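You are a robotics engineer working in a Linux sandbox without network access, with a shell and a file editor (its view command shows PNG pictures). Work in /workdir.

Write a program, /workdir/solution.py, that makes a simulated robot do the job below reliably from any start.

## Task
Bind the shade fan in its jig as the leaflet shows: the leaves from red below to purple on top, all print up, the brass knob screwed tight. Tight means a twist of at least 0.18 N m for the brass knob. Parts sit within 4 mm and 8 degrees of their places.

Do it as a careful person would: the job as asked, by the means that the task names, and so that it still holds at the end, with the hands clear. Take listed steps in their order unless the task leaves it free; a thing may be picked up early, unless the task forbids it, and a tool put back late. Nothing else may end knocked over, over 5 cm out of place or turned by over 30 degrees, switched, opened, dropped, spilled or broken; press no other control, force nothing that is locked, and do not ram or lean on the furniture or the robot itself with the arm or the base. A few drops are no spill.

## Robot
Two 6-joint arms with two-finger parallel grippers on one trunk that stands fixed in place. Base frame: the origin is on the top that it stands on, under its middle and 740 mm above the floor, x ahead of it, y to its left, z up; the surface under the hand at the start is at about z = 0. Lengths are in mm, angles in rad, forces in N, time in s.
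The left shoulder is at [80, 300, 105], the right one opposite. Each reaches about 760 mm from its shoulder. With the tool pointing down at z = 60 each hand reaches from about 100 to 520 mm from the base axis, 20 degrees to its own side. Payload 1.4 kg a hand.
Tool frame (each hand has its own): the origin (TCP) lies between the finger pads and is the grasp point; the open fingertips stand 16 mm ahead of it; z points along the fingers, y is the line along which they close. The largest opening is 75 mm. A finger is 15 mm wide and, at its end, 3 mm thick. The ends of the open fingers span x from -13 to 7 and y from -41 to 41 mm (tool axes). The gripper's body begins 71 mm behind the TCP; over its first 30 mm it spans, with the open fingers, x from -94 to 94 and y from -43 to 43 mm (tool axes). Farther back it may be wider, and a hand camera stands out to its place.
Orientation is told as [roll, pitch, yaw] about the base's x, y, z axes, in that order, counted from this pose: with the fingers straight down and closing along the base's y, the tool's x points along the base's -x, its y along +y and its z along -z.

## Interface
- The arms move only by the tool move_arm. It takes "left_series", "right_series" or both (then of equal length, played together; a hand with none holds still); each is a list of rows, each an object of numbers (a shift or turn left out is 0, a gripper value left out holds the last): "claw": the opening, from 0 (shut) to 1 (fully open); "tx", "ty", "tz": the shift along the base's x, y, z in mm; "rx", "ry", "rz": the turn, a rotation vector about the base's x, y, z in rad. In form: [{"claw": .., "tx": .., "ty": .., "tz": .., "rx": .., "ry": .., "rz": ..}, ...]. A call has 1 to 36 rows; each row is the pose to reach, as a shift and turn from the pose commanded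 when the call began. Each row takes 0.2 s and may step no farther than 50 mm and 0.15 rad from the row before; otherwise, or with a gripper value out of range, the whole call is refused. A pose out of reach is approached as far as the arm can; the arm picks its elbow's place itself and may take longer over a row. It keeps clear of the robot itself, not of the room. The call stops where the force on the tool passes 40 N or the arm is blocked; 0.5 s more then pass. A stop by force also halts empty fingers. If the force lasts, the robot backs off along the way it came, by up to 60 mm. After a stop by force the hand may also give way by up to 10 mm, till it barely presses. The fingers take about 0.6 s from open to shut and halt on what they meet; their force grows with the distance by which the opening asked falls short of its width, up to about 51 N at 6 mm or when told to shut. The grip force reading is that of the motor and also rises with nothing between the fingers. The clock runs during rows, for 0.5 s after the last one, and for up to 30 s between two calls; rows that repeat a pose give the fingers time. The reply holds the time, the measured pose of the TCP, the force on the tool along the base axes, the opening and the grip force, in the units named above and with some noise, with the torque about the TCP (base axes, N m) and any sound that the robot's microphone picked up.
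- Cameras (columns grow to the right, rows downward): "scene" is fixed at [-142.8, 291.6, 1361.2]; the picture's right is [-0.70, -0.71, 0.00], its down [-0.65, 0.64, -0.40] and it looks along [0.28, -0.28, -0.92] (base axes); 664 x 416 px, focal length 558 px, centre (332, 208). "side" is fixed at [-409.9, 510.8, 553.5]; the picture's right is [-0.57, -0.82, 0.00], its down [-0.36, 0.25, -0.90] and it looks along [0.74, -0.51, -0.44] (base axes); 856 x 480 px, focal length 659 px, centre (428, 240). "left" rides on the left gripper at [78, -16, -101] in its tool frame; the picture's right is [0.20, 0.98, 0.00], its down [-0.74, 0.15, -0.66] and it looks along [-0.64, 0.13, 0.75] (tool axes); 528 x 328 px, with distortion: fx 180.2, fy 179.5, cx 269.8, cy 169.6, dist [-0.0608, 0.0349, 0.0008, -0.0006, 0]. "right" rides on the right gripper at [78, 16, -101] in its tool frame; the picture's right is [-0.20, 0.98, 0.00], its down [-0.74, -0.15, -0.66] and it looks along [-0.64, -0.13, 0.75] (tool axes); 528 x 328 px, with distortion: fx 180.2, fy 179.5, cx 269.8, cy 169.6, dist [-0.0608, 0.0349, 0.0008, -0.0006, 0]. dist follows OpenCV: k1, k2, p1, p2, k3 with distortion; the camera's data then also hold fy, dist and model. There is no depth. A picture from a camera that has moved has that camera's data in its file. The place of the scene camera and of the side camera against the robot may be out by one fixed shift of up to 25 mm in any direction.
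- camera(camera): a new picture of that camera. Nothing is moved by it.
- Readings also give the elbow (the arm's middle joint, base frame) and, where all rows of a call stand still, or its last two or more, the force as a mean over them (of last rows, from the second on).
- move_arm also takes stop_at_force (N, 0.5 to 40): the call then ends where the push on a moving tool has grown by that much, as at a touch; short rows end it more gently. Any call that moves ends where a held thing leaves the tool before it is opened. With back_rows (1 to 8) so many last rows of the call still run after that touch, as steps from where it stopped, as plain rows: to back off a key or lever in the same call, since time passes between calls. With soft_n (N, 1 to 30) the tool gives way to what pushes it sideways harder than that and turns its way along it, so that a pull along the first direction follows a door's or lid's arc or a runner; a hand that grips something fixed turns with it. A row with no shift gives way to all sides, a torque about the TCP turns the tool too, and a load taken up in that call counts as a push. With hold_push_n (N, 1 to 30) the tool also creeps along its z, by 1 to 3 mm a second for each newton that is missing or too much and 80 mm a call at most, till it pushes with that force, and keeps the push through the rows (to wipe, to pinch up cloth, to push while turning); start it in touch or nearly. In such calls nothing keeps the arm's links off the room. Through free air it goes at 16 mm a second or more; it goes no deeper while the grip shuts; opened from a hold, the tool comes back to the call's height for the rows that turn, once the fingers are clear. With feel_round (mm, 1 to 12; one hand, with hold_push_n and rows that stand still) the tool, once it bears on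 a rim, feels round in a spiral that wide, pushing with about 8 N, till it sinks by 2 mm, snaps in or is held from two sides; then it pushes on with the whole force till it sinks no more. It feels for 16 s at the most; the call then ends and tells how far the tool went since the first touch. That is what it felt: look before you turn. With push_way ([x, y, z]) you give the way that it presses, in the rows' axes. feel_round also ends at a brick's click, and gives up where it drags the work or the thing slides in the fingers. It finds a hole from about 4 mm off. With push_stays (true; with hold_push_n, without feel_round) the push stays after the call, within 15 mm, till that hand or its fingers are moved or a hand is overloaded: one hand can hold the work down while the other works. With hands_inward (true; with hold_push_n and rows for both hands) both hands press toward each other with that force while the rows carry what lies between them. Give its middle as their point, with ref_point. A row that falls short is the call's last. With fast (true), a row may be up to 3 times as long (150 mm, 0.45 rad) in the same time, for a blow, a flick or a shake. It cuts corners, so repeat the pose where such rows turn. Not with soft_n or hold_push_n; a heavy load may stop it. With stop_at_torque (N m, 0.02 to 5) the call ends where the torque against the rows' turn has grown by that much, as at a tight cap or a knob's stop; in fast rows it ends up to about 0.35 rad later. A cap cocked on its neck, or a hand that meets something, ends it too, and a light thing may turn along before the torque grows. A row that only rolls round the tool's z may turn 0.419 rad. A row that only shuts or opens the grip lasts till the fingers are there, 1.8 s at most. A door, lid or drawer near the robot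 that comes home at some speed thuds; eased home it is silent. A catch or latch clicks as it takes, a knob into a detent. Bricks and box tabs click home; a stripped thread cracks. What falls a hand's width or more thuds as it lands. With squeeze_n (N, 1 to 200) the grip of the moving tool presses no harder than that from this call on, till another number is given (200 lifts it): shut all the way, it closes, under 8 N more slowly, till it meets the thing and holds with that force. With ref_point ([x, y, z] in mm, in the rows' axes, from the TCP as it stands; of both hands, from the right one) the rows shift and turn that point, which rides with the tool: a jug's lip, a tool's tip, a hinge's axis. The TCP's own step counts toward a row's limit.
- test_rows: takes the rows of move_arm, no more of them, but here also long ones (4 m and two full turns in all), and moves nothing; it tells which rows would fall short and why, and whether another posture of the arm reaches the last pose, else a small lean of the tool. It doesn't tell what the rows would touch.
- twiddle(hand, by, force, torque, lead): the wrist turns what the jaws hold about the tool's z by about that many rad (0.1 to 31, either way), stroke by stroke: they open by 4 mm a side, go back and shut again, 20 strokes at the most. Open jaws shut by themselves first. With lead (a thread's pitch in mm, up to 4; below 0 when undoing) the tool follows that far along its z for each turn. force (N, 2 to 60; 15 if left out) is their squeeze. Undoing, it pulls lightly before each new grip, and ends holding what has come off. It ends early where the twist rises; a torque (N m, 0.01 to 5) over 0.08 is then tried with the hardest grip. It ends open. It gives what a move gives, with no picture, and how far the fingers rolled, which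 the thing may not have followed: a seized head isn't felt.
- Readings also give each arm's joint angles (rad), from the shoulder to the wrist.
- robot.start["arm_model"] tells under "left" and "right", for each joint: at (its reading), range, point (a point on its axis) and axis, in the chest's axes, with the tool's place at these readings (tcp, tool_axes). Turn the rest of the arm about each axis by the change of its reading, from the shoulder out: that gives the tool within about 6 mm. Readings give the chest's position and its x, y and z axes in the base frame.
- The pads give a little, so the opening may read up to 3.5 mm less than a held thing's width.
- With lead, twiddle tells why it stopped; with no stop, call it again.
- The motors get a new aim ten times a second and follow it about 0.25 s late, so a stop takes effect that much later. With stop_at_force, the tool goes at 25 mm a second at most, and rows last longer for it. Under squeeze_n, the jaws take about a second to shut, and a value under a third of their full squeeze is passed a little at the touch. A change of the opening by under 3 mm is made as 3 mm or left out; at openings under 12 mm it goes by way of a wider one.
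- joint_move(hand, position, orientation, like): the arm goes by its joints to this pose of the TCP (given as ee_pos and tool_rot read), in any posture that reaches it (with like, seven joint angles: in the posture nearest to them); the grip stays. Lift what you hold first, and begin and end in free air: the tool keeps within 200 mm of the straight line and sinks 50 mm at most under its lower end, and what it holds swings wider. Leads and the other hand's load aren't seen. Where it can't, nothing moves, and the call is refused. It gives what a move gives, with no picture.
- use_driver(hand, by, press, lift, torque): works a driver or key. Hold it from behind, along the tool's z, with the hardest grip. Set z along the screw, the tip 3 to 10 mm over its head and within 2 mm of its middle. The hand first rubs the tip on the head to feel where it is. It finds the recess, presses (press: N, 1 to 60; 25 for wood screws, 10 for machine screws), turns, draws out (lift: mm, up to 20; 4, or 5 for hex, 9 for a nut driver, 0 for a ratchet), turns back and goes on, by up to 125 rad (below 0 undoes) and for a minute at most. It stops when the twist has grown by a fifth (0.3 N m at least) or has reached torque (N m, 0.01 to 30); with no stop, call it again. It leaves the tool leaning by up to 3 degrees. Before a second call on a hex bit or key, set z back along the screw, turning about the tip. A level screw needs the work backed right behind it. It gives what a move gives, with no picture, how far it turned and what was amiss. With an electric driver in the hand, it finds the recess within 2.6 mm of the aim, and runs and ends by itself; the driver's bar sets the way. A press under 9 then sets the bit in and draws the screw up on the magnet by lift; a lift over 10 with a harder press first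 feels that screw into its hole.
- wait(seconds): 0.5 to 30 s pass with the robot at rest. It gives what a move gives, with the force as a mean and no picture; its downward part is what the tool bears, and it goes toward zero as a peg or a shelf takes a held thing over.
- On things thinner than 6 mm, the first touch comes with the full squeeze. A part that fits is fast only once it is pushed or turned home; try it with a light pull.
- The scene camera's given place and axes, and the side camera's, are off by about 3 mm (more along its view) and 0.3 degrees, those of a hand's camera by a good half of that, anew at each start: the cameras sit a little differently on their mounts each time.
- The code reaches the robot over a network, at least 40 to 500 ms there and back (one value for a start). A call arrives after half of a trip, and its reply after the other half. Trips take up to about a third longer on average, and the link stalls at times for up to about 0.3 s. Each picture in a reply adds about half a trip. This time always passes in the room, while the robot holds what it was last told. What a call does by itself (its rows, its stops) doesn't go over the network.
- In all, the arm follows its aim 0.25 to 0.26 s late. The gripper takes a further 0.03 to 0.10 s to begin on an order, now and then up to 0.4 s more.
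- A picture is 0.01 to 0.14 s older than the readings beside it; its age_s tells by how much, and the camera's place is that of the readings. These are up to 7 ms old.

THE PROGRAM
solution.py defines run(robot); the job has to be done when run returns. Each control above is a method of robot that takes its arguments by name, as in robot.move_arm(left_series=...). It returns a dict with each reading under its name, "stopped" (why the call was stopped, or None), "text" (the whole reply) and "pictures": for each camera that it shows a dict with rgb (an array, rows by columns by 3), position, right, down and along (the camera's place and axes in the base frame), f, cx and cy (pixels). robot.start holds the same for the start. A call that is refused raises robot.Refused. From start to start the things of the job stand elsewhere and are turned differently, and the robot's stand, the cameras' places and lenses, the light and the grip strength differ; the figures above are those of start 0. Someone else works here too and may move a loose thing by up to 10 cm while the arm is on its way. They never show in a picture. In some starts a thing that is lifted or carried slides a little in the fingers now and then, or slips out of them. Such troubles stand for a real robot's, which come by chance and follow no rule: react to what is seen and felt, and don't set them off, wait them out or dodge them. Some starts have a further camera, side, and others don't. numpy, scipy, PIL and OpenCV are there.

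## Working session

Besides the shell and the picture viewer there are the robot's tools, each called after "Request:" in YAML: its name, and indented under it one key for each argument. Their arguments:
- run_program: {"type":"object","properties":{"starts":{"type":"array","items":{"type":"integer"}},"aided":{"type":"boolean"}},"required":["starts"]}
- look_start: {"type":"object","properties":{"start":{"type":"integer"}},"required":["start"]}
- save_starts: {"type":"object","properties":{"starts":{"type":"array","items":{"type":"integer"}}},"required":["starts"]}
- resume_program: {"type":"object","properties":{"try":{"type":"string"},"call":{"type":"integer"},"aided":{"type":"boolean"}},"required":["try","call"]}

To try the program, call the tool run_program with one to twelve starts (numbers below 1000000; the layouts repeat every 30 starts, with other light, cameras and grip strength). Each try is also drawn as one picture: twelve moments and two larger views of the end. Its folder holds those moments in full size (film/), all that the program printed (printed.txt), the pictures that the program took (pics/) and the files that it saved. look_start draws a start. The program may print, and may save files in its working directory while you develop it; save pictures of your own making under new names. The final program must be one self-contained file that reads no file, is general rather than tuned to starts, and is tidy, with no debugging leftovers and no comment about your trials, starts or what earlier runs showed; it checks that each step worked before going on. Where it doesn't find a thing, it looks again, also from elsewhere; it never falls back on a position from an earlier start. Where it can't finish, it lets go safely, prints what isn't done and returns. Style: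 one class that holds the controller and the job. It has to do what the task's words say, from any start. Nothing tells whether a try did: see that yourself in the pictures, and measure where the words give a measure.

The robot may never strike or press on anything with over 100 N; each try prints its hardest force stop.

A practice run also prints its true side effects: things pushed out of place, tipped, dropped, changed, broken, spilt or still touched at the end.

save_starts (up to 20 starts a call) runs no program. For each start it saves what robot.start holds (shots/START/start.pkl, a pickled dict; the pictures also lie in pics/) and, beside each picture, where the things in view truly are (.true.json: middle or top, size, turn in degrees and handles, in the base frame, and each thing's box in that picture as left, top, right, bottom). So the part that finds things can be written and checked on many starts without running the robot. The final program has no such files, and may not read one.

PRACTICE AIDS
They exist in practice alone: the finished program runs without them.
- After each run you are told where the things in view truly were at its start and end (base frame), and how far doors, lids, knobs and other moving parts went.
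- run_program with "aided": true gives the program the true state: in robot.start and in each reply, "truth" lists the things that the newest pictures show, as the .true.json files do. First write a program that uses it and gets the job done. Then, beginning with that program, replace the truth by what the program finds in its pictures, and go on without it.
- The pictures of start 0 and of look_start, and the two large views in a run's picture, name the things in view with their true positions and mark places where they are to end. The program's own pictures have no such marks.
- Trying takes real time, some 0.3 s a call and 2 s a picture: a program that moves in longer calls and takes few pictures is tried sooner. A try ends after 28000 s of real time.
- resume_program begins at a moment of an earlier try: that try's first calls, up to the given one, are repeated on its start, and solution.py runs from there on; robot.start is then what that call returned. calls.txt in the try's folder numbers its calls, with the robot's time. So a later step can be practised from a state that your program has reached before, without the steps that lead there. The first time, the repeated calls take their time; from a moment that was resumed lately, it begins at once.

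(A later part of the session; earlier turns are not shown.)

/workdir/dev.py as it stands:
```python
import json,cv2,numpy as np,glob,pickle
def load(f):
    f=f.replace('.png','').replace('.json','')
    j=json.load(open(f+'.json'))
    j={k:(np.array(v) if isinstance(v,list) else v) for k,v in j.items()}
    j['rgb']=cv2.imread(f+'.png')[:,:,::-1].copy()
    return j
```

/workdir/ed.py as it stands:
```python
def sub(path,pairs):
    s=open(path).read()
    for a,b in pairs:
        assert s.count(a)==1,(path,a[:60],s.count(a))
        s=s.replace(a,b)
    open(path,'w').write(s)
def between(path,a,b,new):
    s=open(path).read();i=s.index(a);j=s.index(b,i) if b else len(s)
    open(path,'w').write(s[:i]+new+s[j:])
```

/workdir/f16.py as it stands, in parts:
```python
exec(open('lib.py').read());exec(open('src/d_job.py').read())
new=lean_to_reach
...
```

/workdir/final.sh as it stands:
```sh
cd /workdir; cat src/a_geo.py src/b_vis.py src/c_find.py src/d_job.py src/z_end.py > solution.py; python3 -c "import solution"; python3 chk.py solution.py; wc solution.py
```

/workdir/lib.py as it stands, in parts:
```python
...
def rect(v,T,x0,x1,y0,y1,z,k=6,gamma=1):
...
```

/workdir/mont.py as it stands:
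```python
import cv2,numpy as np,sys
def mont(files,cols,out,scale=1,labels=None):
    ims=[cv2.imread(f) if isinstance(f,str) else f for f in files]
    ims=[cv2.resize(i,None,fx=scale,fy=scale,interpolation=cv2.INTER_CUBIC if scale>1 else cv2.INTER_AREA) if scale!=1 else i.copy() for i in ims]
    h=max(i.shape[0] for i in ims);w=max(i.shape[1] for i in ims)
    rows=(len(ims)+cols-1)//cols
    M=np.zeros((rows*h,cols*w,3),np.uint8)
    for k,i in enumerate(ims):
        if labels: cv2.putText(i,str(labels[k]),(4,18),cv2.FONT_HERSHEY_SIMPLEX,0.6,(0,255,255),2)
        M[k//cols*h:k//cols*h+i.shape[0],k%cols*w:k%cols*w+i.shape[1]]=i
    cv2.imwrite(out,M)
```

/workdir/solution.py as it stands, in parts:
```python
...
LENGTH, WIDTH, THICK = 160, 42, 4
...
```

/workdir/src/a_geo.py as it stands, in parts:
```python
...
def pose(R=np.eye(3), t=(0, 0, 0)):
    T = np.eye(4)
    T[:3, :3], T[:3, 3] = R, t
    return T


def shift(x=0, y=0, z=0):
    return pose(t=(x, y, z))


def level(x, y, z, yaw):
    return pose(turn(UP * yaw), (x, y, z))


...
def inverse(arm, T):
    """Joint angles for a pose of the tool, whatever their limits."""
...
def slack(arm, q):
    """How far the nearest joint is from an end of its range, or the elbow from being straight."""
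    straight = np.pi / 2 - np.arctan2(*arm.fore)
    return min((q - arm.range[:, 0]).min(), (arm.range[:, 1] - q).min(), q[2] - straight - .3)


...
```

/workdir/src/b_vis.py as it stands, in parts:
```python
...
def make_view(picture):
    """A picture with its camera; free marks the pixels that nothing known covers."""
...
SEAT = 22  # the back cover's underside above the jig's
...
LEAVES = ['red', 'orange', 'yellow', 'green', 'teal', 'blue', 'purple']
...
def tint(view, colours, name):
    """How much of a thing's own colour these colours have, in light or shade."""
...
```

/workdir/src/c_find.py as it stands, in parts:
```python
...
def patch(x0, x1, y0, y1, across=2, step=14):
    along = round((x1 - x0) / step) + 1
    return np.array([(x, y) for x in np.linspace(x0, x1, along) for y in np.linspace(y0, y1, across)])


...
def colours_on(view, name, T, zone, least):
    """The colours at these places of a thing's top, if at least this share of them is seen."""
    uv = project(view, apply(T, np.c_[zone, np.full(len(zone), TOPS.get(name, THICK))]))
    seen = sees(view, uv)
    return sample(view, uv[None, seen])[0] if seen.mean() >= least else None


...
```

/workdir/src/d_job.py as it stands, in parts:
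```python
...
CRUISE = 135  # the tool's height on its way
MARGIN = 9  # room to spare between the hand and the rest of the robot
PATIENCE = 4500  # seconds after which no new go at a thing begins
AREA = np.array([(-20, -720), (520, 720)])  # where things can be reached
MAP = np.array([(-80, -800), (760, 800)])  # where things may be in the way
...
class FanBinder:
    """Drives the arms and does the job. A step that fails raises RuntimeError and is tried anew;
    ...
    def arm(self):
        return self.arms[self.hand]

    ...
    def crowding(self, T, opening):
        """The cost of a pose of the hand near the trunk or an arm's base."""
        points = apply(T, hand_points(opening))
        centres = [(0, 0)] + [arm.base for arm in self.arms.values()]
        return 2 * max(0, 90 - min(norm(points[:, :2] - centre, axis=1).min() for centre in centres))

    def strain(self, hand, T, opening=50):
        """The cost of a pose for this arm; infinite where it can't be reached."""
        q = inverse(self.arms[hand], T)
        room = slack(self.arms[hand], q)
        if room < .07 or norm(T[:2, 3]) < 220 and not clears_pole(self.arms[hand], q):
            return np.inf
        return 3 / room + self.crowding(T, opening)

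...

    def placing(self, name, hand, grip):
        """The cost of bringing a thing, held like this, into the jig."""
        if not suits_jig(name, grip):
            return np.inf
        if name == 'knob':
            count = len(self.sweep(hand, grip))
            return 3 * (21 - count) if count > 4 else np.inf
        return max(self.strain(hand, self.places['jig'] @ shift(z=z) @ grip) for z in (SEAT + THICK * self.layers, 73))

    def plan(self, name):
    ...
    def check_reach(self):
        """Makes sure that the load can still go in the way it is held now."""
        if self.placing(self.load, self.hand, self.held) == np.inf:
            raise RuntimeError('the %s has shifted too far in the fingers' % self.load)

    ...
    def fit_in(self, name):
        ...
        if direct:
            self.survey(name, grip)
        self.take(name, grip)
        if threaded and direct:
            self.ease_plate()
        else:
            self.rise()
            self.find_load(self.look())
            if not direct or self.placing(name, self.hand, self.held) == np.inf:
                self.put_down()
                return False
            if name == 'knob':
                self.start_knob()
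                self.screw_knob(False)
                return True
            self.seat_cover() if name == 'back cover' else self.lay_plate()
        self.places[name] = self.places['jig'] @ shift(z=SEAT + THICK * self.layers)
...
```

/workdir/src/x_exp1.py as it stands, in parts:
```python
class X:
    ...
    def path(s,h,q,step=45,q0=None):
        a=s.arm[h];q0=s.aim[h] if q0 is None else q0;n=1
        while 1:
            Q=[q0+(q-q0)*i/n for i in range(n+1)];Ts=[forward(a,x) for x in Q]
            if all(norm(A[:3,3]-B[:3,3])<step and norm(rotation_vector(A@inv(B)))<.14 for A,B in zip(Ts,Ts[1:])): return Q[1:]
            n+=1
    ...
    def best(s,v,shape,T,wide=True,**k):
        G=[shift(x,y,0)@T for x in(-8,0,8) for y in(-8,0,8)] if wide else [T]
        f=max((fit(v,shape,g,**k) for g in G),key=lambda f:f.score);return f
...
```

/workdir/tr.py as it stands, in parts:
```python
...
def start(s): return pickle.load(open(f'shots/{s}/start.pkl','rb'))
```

```bash
cd /workdir; for d in runs/035_*; do echo "$d: $(wc -c < $d/printed.txt) $(head -c 200 $d/printed.txt)"; done; ls runs/035_start3000 runs/035_start3000/film; tail -n 22 runs/035_start3000/calls.txt | cut -c1-260
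```

```text
runs/035_start3000: 0 
runs/035_start3002: 0 
runs/035_start3004: 0 
runs/035_start3005: 0 
runs/035_start3007: 0 
runs/035_start3008: 0 
runs/035_start3010: 0 
runs/035_start3013: 0 
runs/035_start3015: 0 
runs/035_start3016: 0 
runs/035_start3018: 0 
runs/035_start3021: 0 
runs/035_start3000:
calls.txt
film
film.png
pics
printed.txt
solution.py

runs/035_start3000/film:
00_0s.png
01_46s.png
02_77s.png
03_117s.png
04_188s.png
05_233s.png
06_325s.png
07_408s.png
08_571s.png
09_789s.png
10_878s.png
11_1027s.png
612 999.2 s move_arm
613 1000.4 s move_arm
614 1001.6 s move_arm
615 1002.8 s move_arm
616 1004.0 s move_arm
617 1005.2 s move_arm
618 1006.4 s move_arm
619 1007.6 s move_arm
620 1008.8 s move_arm
621 1010.0 s move_arm
622 1011.2 s move_arm
623 1012.4 s move_arm
624 1013.6 s move_arm
625 1014.8 s move_arm
626 1016.0 s move_arm
627 1016.8 s move_arm
628 1016.9 s camera
629 1018.0 s move_arm
630 1019.2 s move_arm
631 1019.3 s test_rows
632 1020.5 s move_arm
633 1026.9 s move_arm
```

```bash
cd /workdir && cat > f17.py <<'E'
import glob,json,cv2,numpy as np,sys,os
from mont import mont
if os.path.exists('v/a.png'): os.remove('v/a.png')
ims=[];labels=[]
for d in sorted(glob.glob(f'runs/{sys.argv[1]}_*')):
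    fs=sorted((f for f in glob.glob(d+'/pics/*.png')),key=lambda f:int(f.split('/')[-1].split('_')[0]))
    ims.append(cv2.imread(fs[-1])[10:250,120:420]);labels.append(d[-4:])
    t=[l.split() for l in open(d+'/calls.txt')]
    # count the small tightening steps at the end
    k=max(i for i,l in enumerate(t) if l[-1]=='camera')
    j=max(i for i,l in enumerate(t[:k]) if l[-1]=='camera')
    print(d[-4:],len(fs),'pics; calls between the last two pictures',k-j-1)
mont(ims,4,'/workdir/v/a.png',labels=labels)
E
python3 f17.py 035; ls runs/035_start3000/pics | tail -4; cat runs/035_start3000/pics/$(ls runs/035_start3000/pics | grep json | tail -1) | head -c 600
```

```text
3000 192 pics; calls between the last two pictures 19
3002 241 pics; calls between the last two pictures 17
3004 245 pics; calls between the last two pictures 21
3005 189 pics; calls between the last two pictures 20
3007 339 pics; calls between the last two pictures 18
3008 183 pics; calls between the last two pictures 19
3010 323 pics; calls between the last two pictures 9
3013 203 pics; calls between the last two pictures 9
3015 229 pics; calls between the last two pictures 21
3016 222 pics; calls between the last two pictures 11
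3018 218 pics; calls between the last two pictures 17
3021 301 pics; calls between the last two pictures 19
658_right.json
658_right.png
678_right.json
678_right.png
{"position": [288.1, -219.6, 184.6], "right": [-0.9964, 0.0855, 0.0046], "down": [0.0671, 0.7459, 0.6628], "along": [0.0533, 0.6607, -0.7488], "f": 180.2, "cx": 269.8, "cy": 169.6, "fy": 179.5, "dist": [-0.0608, 0.0349, 0.0008, -0.0006, 0], "model": "radial", "age_s": 0.068}
```

View /workdir/v/a.png

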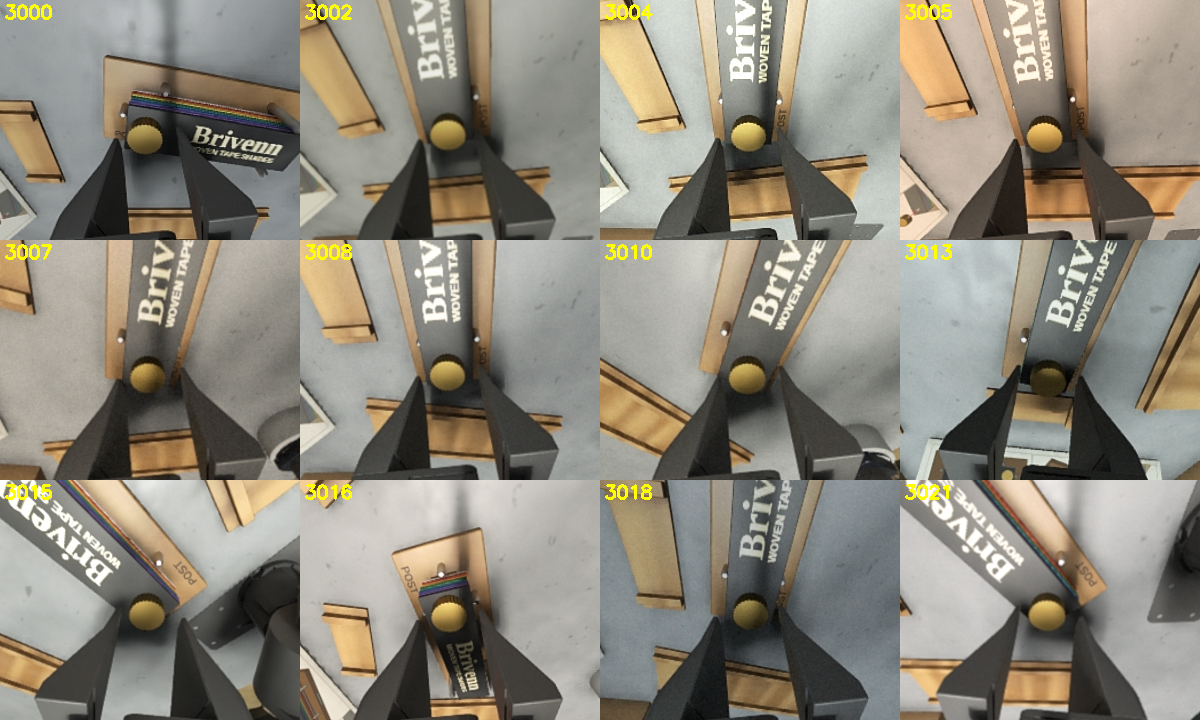

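```bash
cd /workdir && cat > f18.py <<'E'
import glob,sys,numpy as np
for d in sorted(glob.glob(f'runs/{sys.argv[1]}_*')):
    fs=sorted((f.split('/')[-1] for f in glob.glob(d+'/pics/*scene.png')),key=lambda f:int(f.split('_')[0]))
    print(d[-4:],[f.split('_')[0] for f in fs])
E
python3 f18.py 035
```

```text
3000 ['000', '005', '012']
3002 ['000', '004', '013', '050', '115', '802']
3004 ['000', '005', '029']
3005 ['000', '004']
3007 ['000', '005', '060', '195', '295', '625']
3008 ['000', '006']
3010 ['000', '005', '012', '155', '222', '417', '739']
3013 ['000', '004', '028', '141', '211', '361', '431']
3015 ['000', '004', '028', '100', '220', '290', '384', '528']
3016 ['000', '005', '053', '131', '344']
3018 ['000', '005']
3021 ['000', '004', '267', '363', '417', '618']
```

View /workdir/runs/035_start3007/film.png

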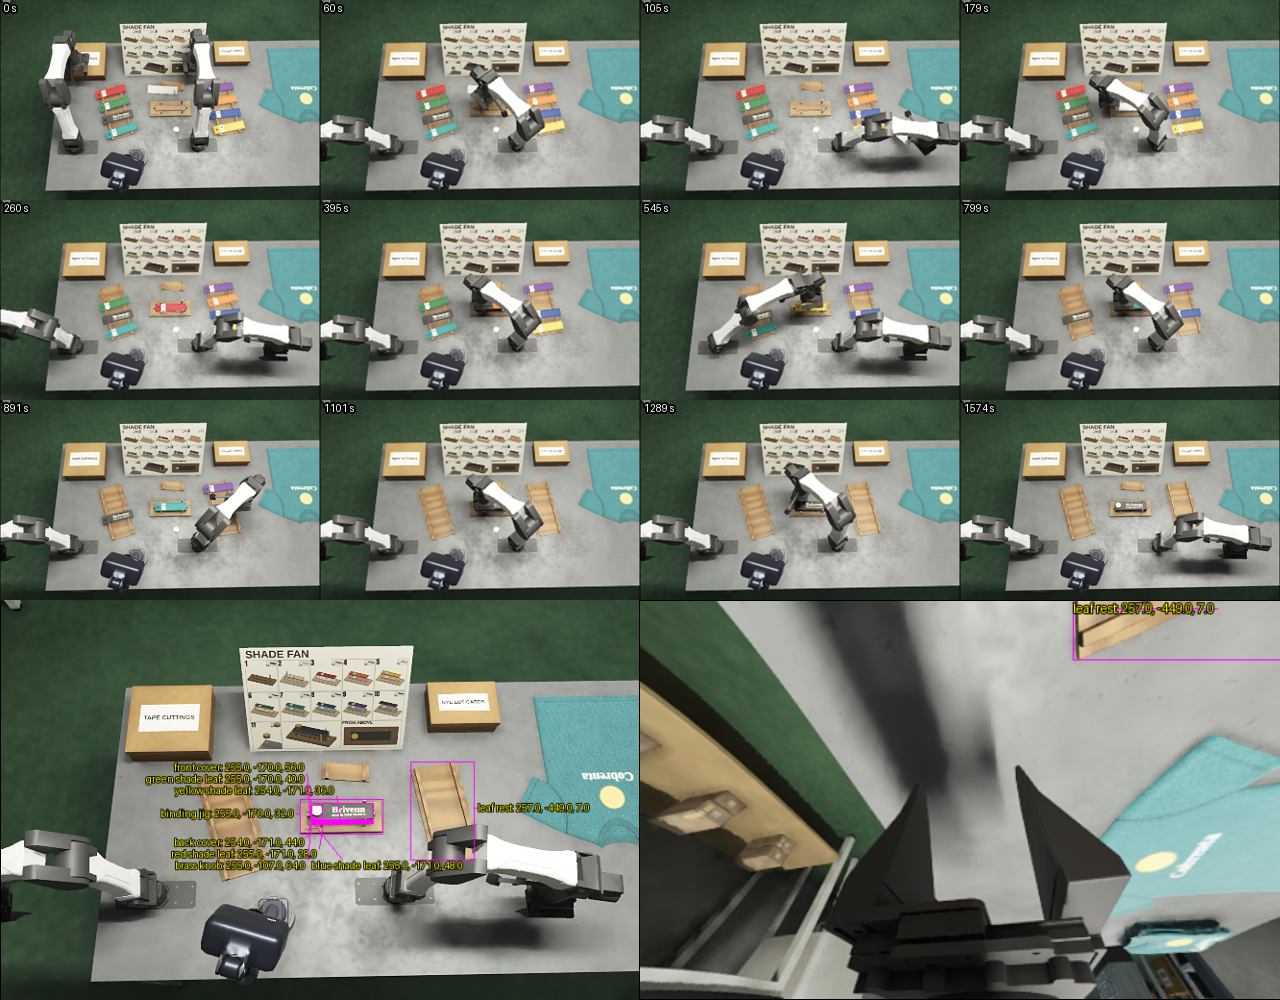

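```bash
cd /workdir && cat > f19.py <<'E'
import sys
exec(open('lib.py').read())
J=eval(sys.argv[2])
rows=[]
for st,(x,y,a) in J.items():
    T=level(x,y,0,np.radians(a));best={}
    fs=sorted((f for f in glob.glob(f'runs/{sys.argv[1]}_start{st}/pics/*.png') if 'left' in f or 'right' in f),key=lambda f:int(f.split('/')[-1].split('_')[0]))
    for f in fs:
        v=make_view(load(f))
        if norm(v.pose[:2,3]-(x,y))>190: continue
        for k,n in enumerate(LEAVES):
            P=T@shift(z=SEAT+4*(k+1))
            c=colours_on(v,n,P,patch(-70,70,-12,12,3,10),.9)
            if c is None: continue
            own=np.array([tint(v,c,m) for m in LEAVES]);sh=((own.argmax(0)==k)&(own[k]>.16)).mean()
            if sh>.45: best.setdefault(n,[]).append((sh,f,P))
    row=[]
    for n in LEAVES:
        c=best.get(n)
        if not c: row.append(np.zeros((62,180,3),np.uint8));continue
        sh,f,P=max(c[-6:],key=lambda t:t[0])
        row.append(rect(make_view(load(f)),P,-90,90,-31,31,4,k=1,gamma=.8))
    r=np.hstack(row);cv2.putText(r,str(st),(0,12),0,.45,(0,255,255),1);rows.append(r)
cv2.imwrite('v/a.png',np.vstack(rows))
E
timeout 560 python3 f19.py 035 "{3000:(237,-124,168),3002:(305,-220,-90),3004:(305,-120,-90),3005:(305,-170,-90),3007:(255,-170,-90),3008:(305,-220,-90),3010:(248,-133,-80),3013:(255,295,172),3015:(233,377,-4),3016:(281,-131,100),3018:(305,-120,-90),3021:(252,283,-53)}"
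```

```text
(no output)
```

View /workdir/v/a.png

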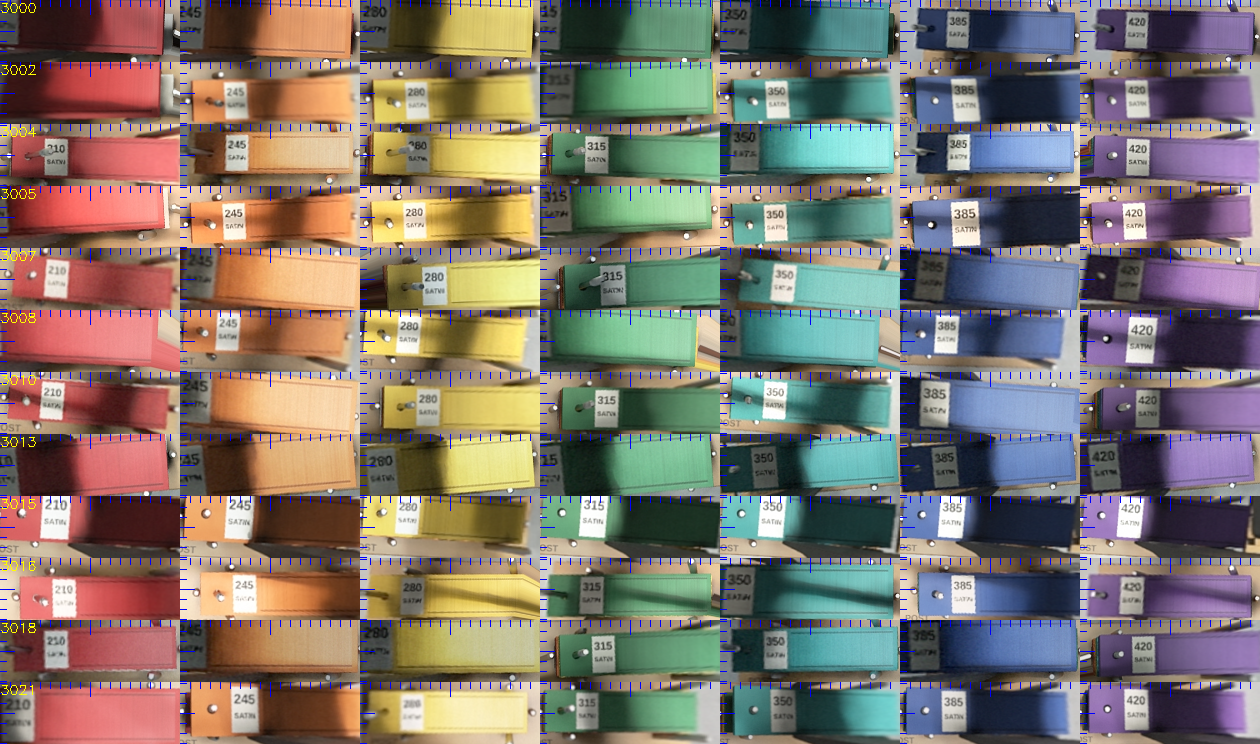

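```bash
cd /workdir && cat > f20.py <<'E'
import glob,sys,cv2,os
from mont import mont
if os.path.exists('v/a.png'): os.remove('v/a.png')
ims=[];labels=[]
for st in sys.argv[2:]:
    d=f'runs/{sys.argv[1]}_start{st}'
    fs=sorted(glob.glob(d+'/pics/*.png'),key=lambda f:int(f.split('/')[-1].split('_')[0]))
    for i,f in enumerate(fs):
        n=int(f.split('/')[-1].split('_')[0])
        if 'scene' in f and n>8:
            g=next(x for x in fs[:i][::-1] if 'scene' not in x)
            ims.append(cv2.resize(cv2.imread(g)[:290,70:470],(240,174),interpolation=cv2.INTER_AREA));labels.append(f'{st} {n}')
mont(ims,6,'/workdir/v/a.png',labels=labels)
E
python3 f20.py 035 3000 3002 3004 3007 3010 3013 3015 3016 3021
```

```text
(no output)
```

View /workdir/v/a.png

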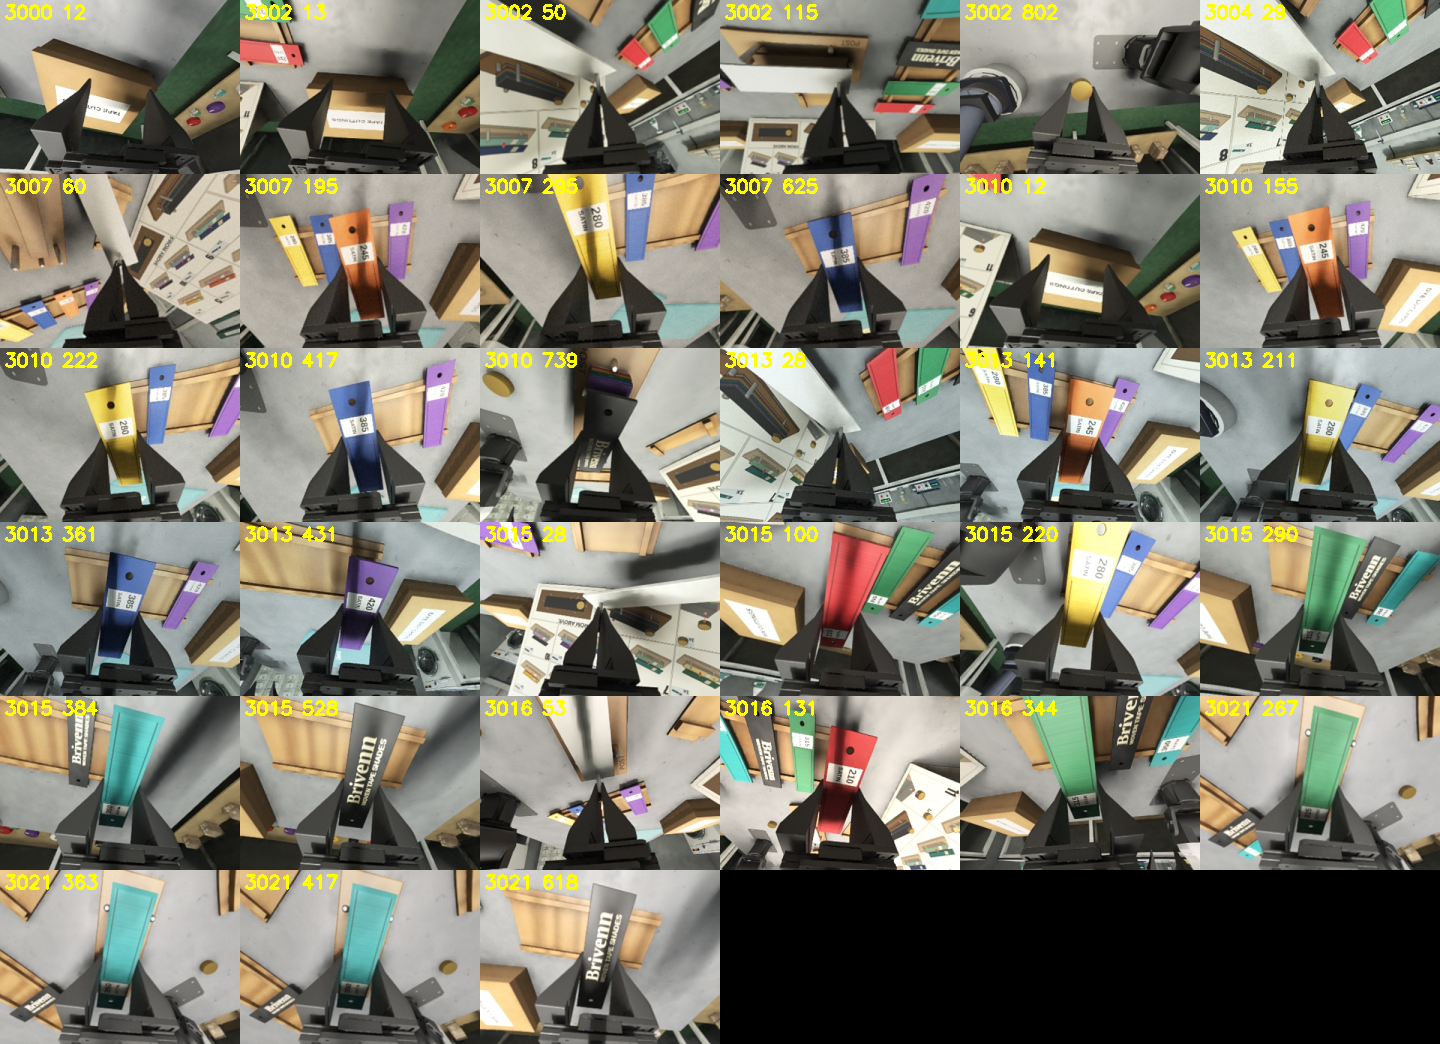

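```bash
cd /workdir && cat > f21.py <<'E'
import glob,sys,cv2,os
from mont import mont
if os.path.exists('v/a.png'): os.remove('v/a.png')
ims=[];labels=[]
d=f'runs/035_start3021'
fs=sorted(glob.glob(d+'/pics/*.png'),key=lambda f:int(f.split('/')[-1].split('_')[0]))
N=[int(f.split('/')[-1].split('_')[0]) for f in fs]
for n0 in (267,363,417):
    i=N.index(n0)
    for f,n in list(zip(fs,N))[i-8:i]:
        ims.append(cv2.resize(cv2.imread(f)[:290,150:390],(180,217),interpolation=cv2.INTER_AREA));labels.append(f'{n}')
mont(ims,8,'/workdir/v/a.png',labels=labels)
E
python3 f21.py; awk '$1>=225 && $1<=275 {printf "%s:%s:%s ", $1,$2,substr($4,1,4)}' runs/035_start3021/calls.txt; grep -l . runs/0{25,28,30,34}_*/log.txt | xargs grep -h -o -E "TROUBLE [a-z ]+ [A-Za-z]+Error\('[^']*" | sed -E "s/TROUBLE [a-z ]+ [A-Za-z]+Error\('//; s/(red|orange|yellow|green|teal|blue|purple)/LEAF/" | cut -c1-60 | sort | uniq -c | sort -rn | head -24
```

```text
225:332.0:move 226:332.1:came 227:334.9:move 228:335.0:came 229:337.8:move 230:338.0:came 231:339.1:move 232:339.3:test 233:340.7:move 234:340.9:came 235:341.8:test 236:342.0:test 237:349.8:move 238:356.3:move 239:356.4:came 240:358.0:move 241:359.9:move 242:361.1:move 243:362.9:move 244:363.1:test 245:367.5:move 246:367.6:came 247:374.6:move 248:374.8:test 249:380.9:move 250:381.0:came 251:387.3:move 252:387.4:test 253:387.6:test 254:394.1:move 255:394.2:came 256:395.4:move 257:395.5:came 258:396.6:move 259:396.7:came 260:398.1:move 261:403.4:move 262:403.6:came 263:405.1:move 264:405.3:test 265:406.8:move 266:407.0:came 267:410.0:move 268:411.8:move 269:413.5:move 270:415.6:move 271:415.7:came 272:422.4:move 273:422.5:came 274:423.7:move 275:423.8:came      50 injected slip
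     48 the arm stopped: out of reach
      8 the fingers missed the LEAF
      7 the LEAF cannot be taken like this
      6 the arm stopped: stopped in row 6 (right hand): the held thi
      4 the jig is not where it was
      3 the knob is not where it was
      3 the arm stopped: stopped in row 5 (right hand): the held thi
      3 the LEAF does not lie right
      3 the LEAF does not go onto the post
      2 the knob is out of reach
      2 the back cover has shifted too far in the fingers
      2 the LEAF has shifted too far in the fingers
      1 the knob is nowhere to be seen
      1 the knob is not on the post
      1 the knob has slid off the post
      1 the knob has shifted too far in the fingers
      1 the knob does not go onto the post
      1 the knob cannot be taken like this
      1 the front cover is nowhere to be seen
      1 the fingers missed the back cover
      1 the back cover is not where it was
      1 the back cover does not lie right
      1 the arm stopped: stopped in row 8 (right hand): the held thi
```

View /workdir/v/a.png

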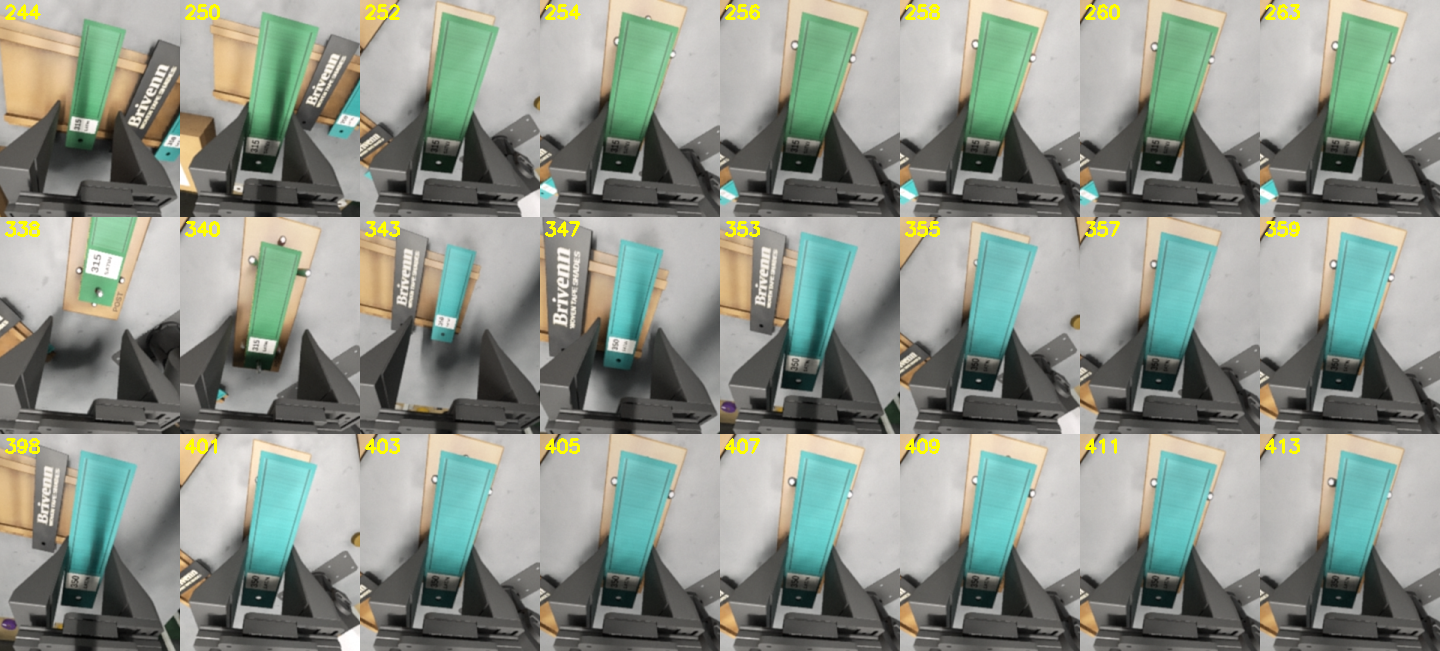

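```bash
cd /workdir && cat > f22.py <<'E'
exec(open('lib.py').read());exec(open('src/d_job.py').read())
st=pickle.load(open('shots/21/start.pkl','rb'))
s=FanBinder(SimpleNamespace(start=st))
np.set_printoptions(precision=2)
fs=sorted(glob.glob('runs/035_start3021/pics/*.png'),key=lambda f:int(f.split('/')[-1].split('_')[0]))
N=[int(f.split('/')[-1].split('_')[0]) for f in fs]
for n0 in (267,363,417):
    i=N.index(n0)
    for f in fs[i-3:i]:
        h='left' if 'left' in f else 'right'
        T=make_view(load(f)).pose@inv(s.mounts[h]);arm=s.arms[h]
        q=inverse(arm,T);print(f[-13:],T[:3,3].round(),q,'slack %.3f'%slack(arm,q),'low %.3f'%slack(arm,inverse(arm,shift(z=-35)@T)))
print(arm.range.T)
E
python3 f22.py
```

```text
/258_left.png [255. 283.  80.] [-0.24 -0.46  2.39  1.15  1.43  1.98] slack 0.081 low 0.081
/260_left.png [256. 283.  80.] [-0.24 -0.46  2.39  1.15  1.43  1.98] slack 0.084 low 0.084
/263_left.png [255. 283.  80.] [-0.24 -0.46  2.39  1.15  1.43  1.99] slack 0.072 low 0.072
/355_left.png [254. 281. 135.] [-0.23 -0.45  2.16  1.38  1.44  1.98] slack 0.079 low 0.079
/357_left.png [256. 281.  90.] [-0.22 -0.45  2.34  1.2   1.44  1.98] slack 0.076 low 0.076
/359_left.png [255. 280.  78.] [-0.22 -0.47  2.4   1.13  1.44  1.99] slack 0.068 low 0.068
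/409_left.png [255. 283.  79.] [-0.25 -0.48  2.41  1.13  1.42  1.97] slack 0.093 low 0.093
/411_left.png [256. 280.  80.] [-0.23 -0.49  2.41  1.13  1.42  1.99] slack 0.065 low 0.065
/413_left.png [255. 280.  78.] [-0.23 -0.48  2.41  1.13  1.43  1.99] slack 0.074 low 0.074
[[-2.58 -1.54  0.03 -1.54  0.03 -2.06]
 [ 3.02  2.06  3.05  1.54  3.11  2.06]]
```

```bash
cd /workdir && grep -n "strain(" src/d_job.py | cut -c1-150 && python3 - <<'E'
from ed import sub
sub('src/d_job.py',[
('''    def strain(self, hand, T, opening=50):
        """The cost of a pose for this arm; infinite where it can't be reached."""''',
'''    def strain(self, hand, T, least=SPARE):
        """The cost of a pose for this arm; infinite where it can't be reached with this much slack."""'''),
("if room < .07 or norm(T[:2, 3]) < 220","if room < least or norm(T[:2, 3]) < 220"),
("return 3 / room + self.crowding(T, opening)","return 3 / room + self.crowding(T, 50)"),
("    def placing(self, name, hand, grip):","    def placing(self, name, hand, grip, least=SPARE):"),
('''        return max(self.strain(hand, self.places['jig'] @ shift(z=z) @ grip) for z in (SEAT + THICK * self.layers, 73))
''','''        heights = SEAT + THICK * self.layers, 73
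        return max(self.strain(hand, self.places['jig'] @ shift(z=z) @ grip, least) for z in heights)

    def can_place(self):
        """Whether the load can go in the way it is held now; it may have used up some of the planned slack."""
        return self.placing(self.load, self.hand, self.held, .7 * SPARE) < np.inf
'''),
('''        """Makes sure that the load can still go in the way it is held now."""
        if self.placing(self.load, self.hand, self.held) == np.inf:''','''        if not self.can_place():'''),
("if not direct or self.placing(name, self.hand, self.held) == np.inf:","if not (direct and self.can_place()):"),
("MARGIN = 9  # room to spare between the hand and the rest of the robot\n","MARGIN = 9  # room to spare between the hand and the rest of the robot\nSPARE = .07  # the slack that a plan leaves each joint\n"),
])
E
sh final.sh; diff old/final035.py solution.py; rm -rf old/src036; cp -r src old/src036; cp solution.py old/final036.py
```

```text
510:    def strain(self, hand, T, opening=50):
530:        cost = self.strain(hand, T)
549:            row = row + [yaw] if self.strain(hand, T) < 130 and not self.is_barred(hand, T) else []
569:        return max(self.strain(hand, self.places['jig'] @ shift(z=z) @ grip) for z in (SEAT + THICK * self.layers, 73))
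625:                ways = sorted(onward, key=lambda way: way[0] + self.strain(way[1], T @ way[2]))[:6]
639:        if self.strain(self.hand, T @ grip) == np.inf or not self.passes(T @ grip, self.margin / 2):
688:            if self.strain(self.hand, aside) < 45 and not self.is_barred(self.hand, aside):
UNUSED __init__
attr never read set() attr never set set()
no docstring: ['__init__']
 1704 11423 85370 solution.py
753a754
> SPARE = .07  # the slack that a plan leaves each joint
1171,1172c1172,1173
<     def strain(self, hand, T, opening=50):
<         """The cost of a pose for this arm; infinite where it can't be reached."""
---
>     def strain(self, hand, T, least=SPARE):
>         """The cost of a pose for this arm; infinite where it can't be reached with this much slack."""
1175c1176
<         if room < .07 or norm(T[:2, 3]) < 220 and not clears_pole(self.arms[hand], q):
---
>         if room < least or norm(T[:2, 3]) < 220 and not clears_pole(self.arms[hand], q):
1177c1178
<         return 3 / room + self.crowding(T, opening)
---
>         return 3 / room + self.crowding(T, 50)
1223c1224
<     def placing(self, name, hand, grip):
---
>     def placing(self, name, hand, grip, least=SPARE):
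1230c1231,1236
<         return max(self.strain(hand, self.places['jig'] @ shift(z=z) @ grip) for z in (SEAT + THICK * self.layers, 73))
---
>         heights = SEAT + THICK * self.layers, 73
>         return max(self.strain(hand, self.places['jig'] @ shift(z=z) @ grip, least) for z in heights)
> 
>     def can_place(self):
>         """Whether the load can go in the way it is held now; it may have used up some of the planned slack."""
>         return self.placing(self.load, self.hand, self.held, .7 * SPARE) < np.inf
1390,1391c1396
<         """Makes sure that the load can still go in the way it is held now."""
<         if self.placing(self.load, self.hand, self.held) == np.inf:
---
>         if not self.can_place():
1632c1637
<             if not direct or self.placing(name, self.hand, self.held) == np.inf:
---
>             if not (direct and self.can_place()):
```

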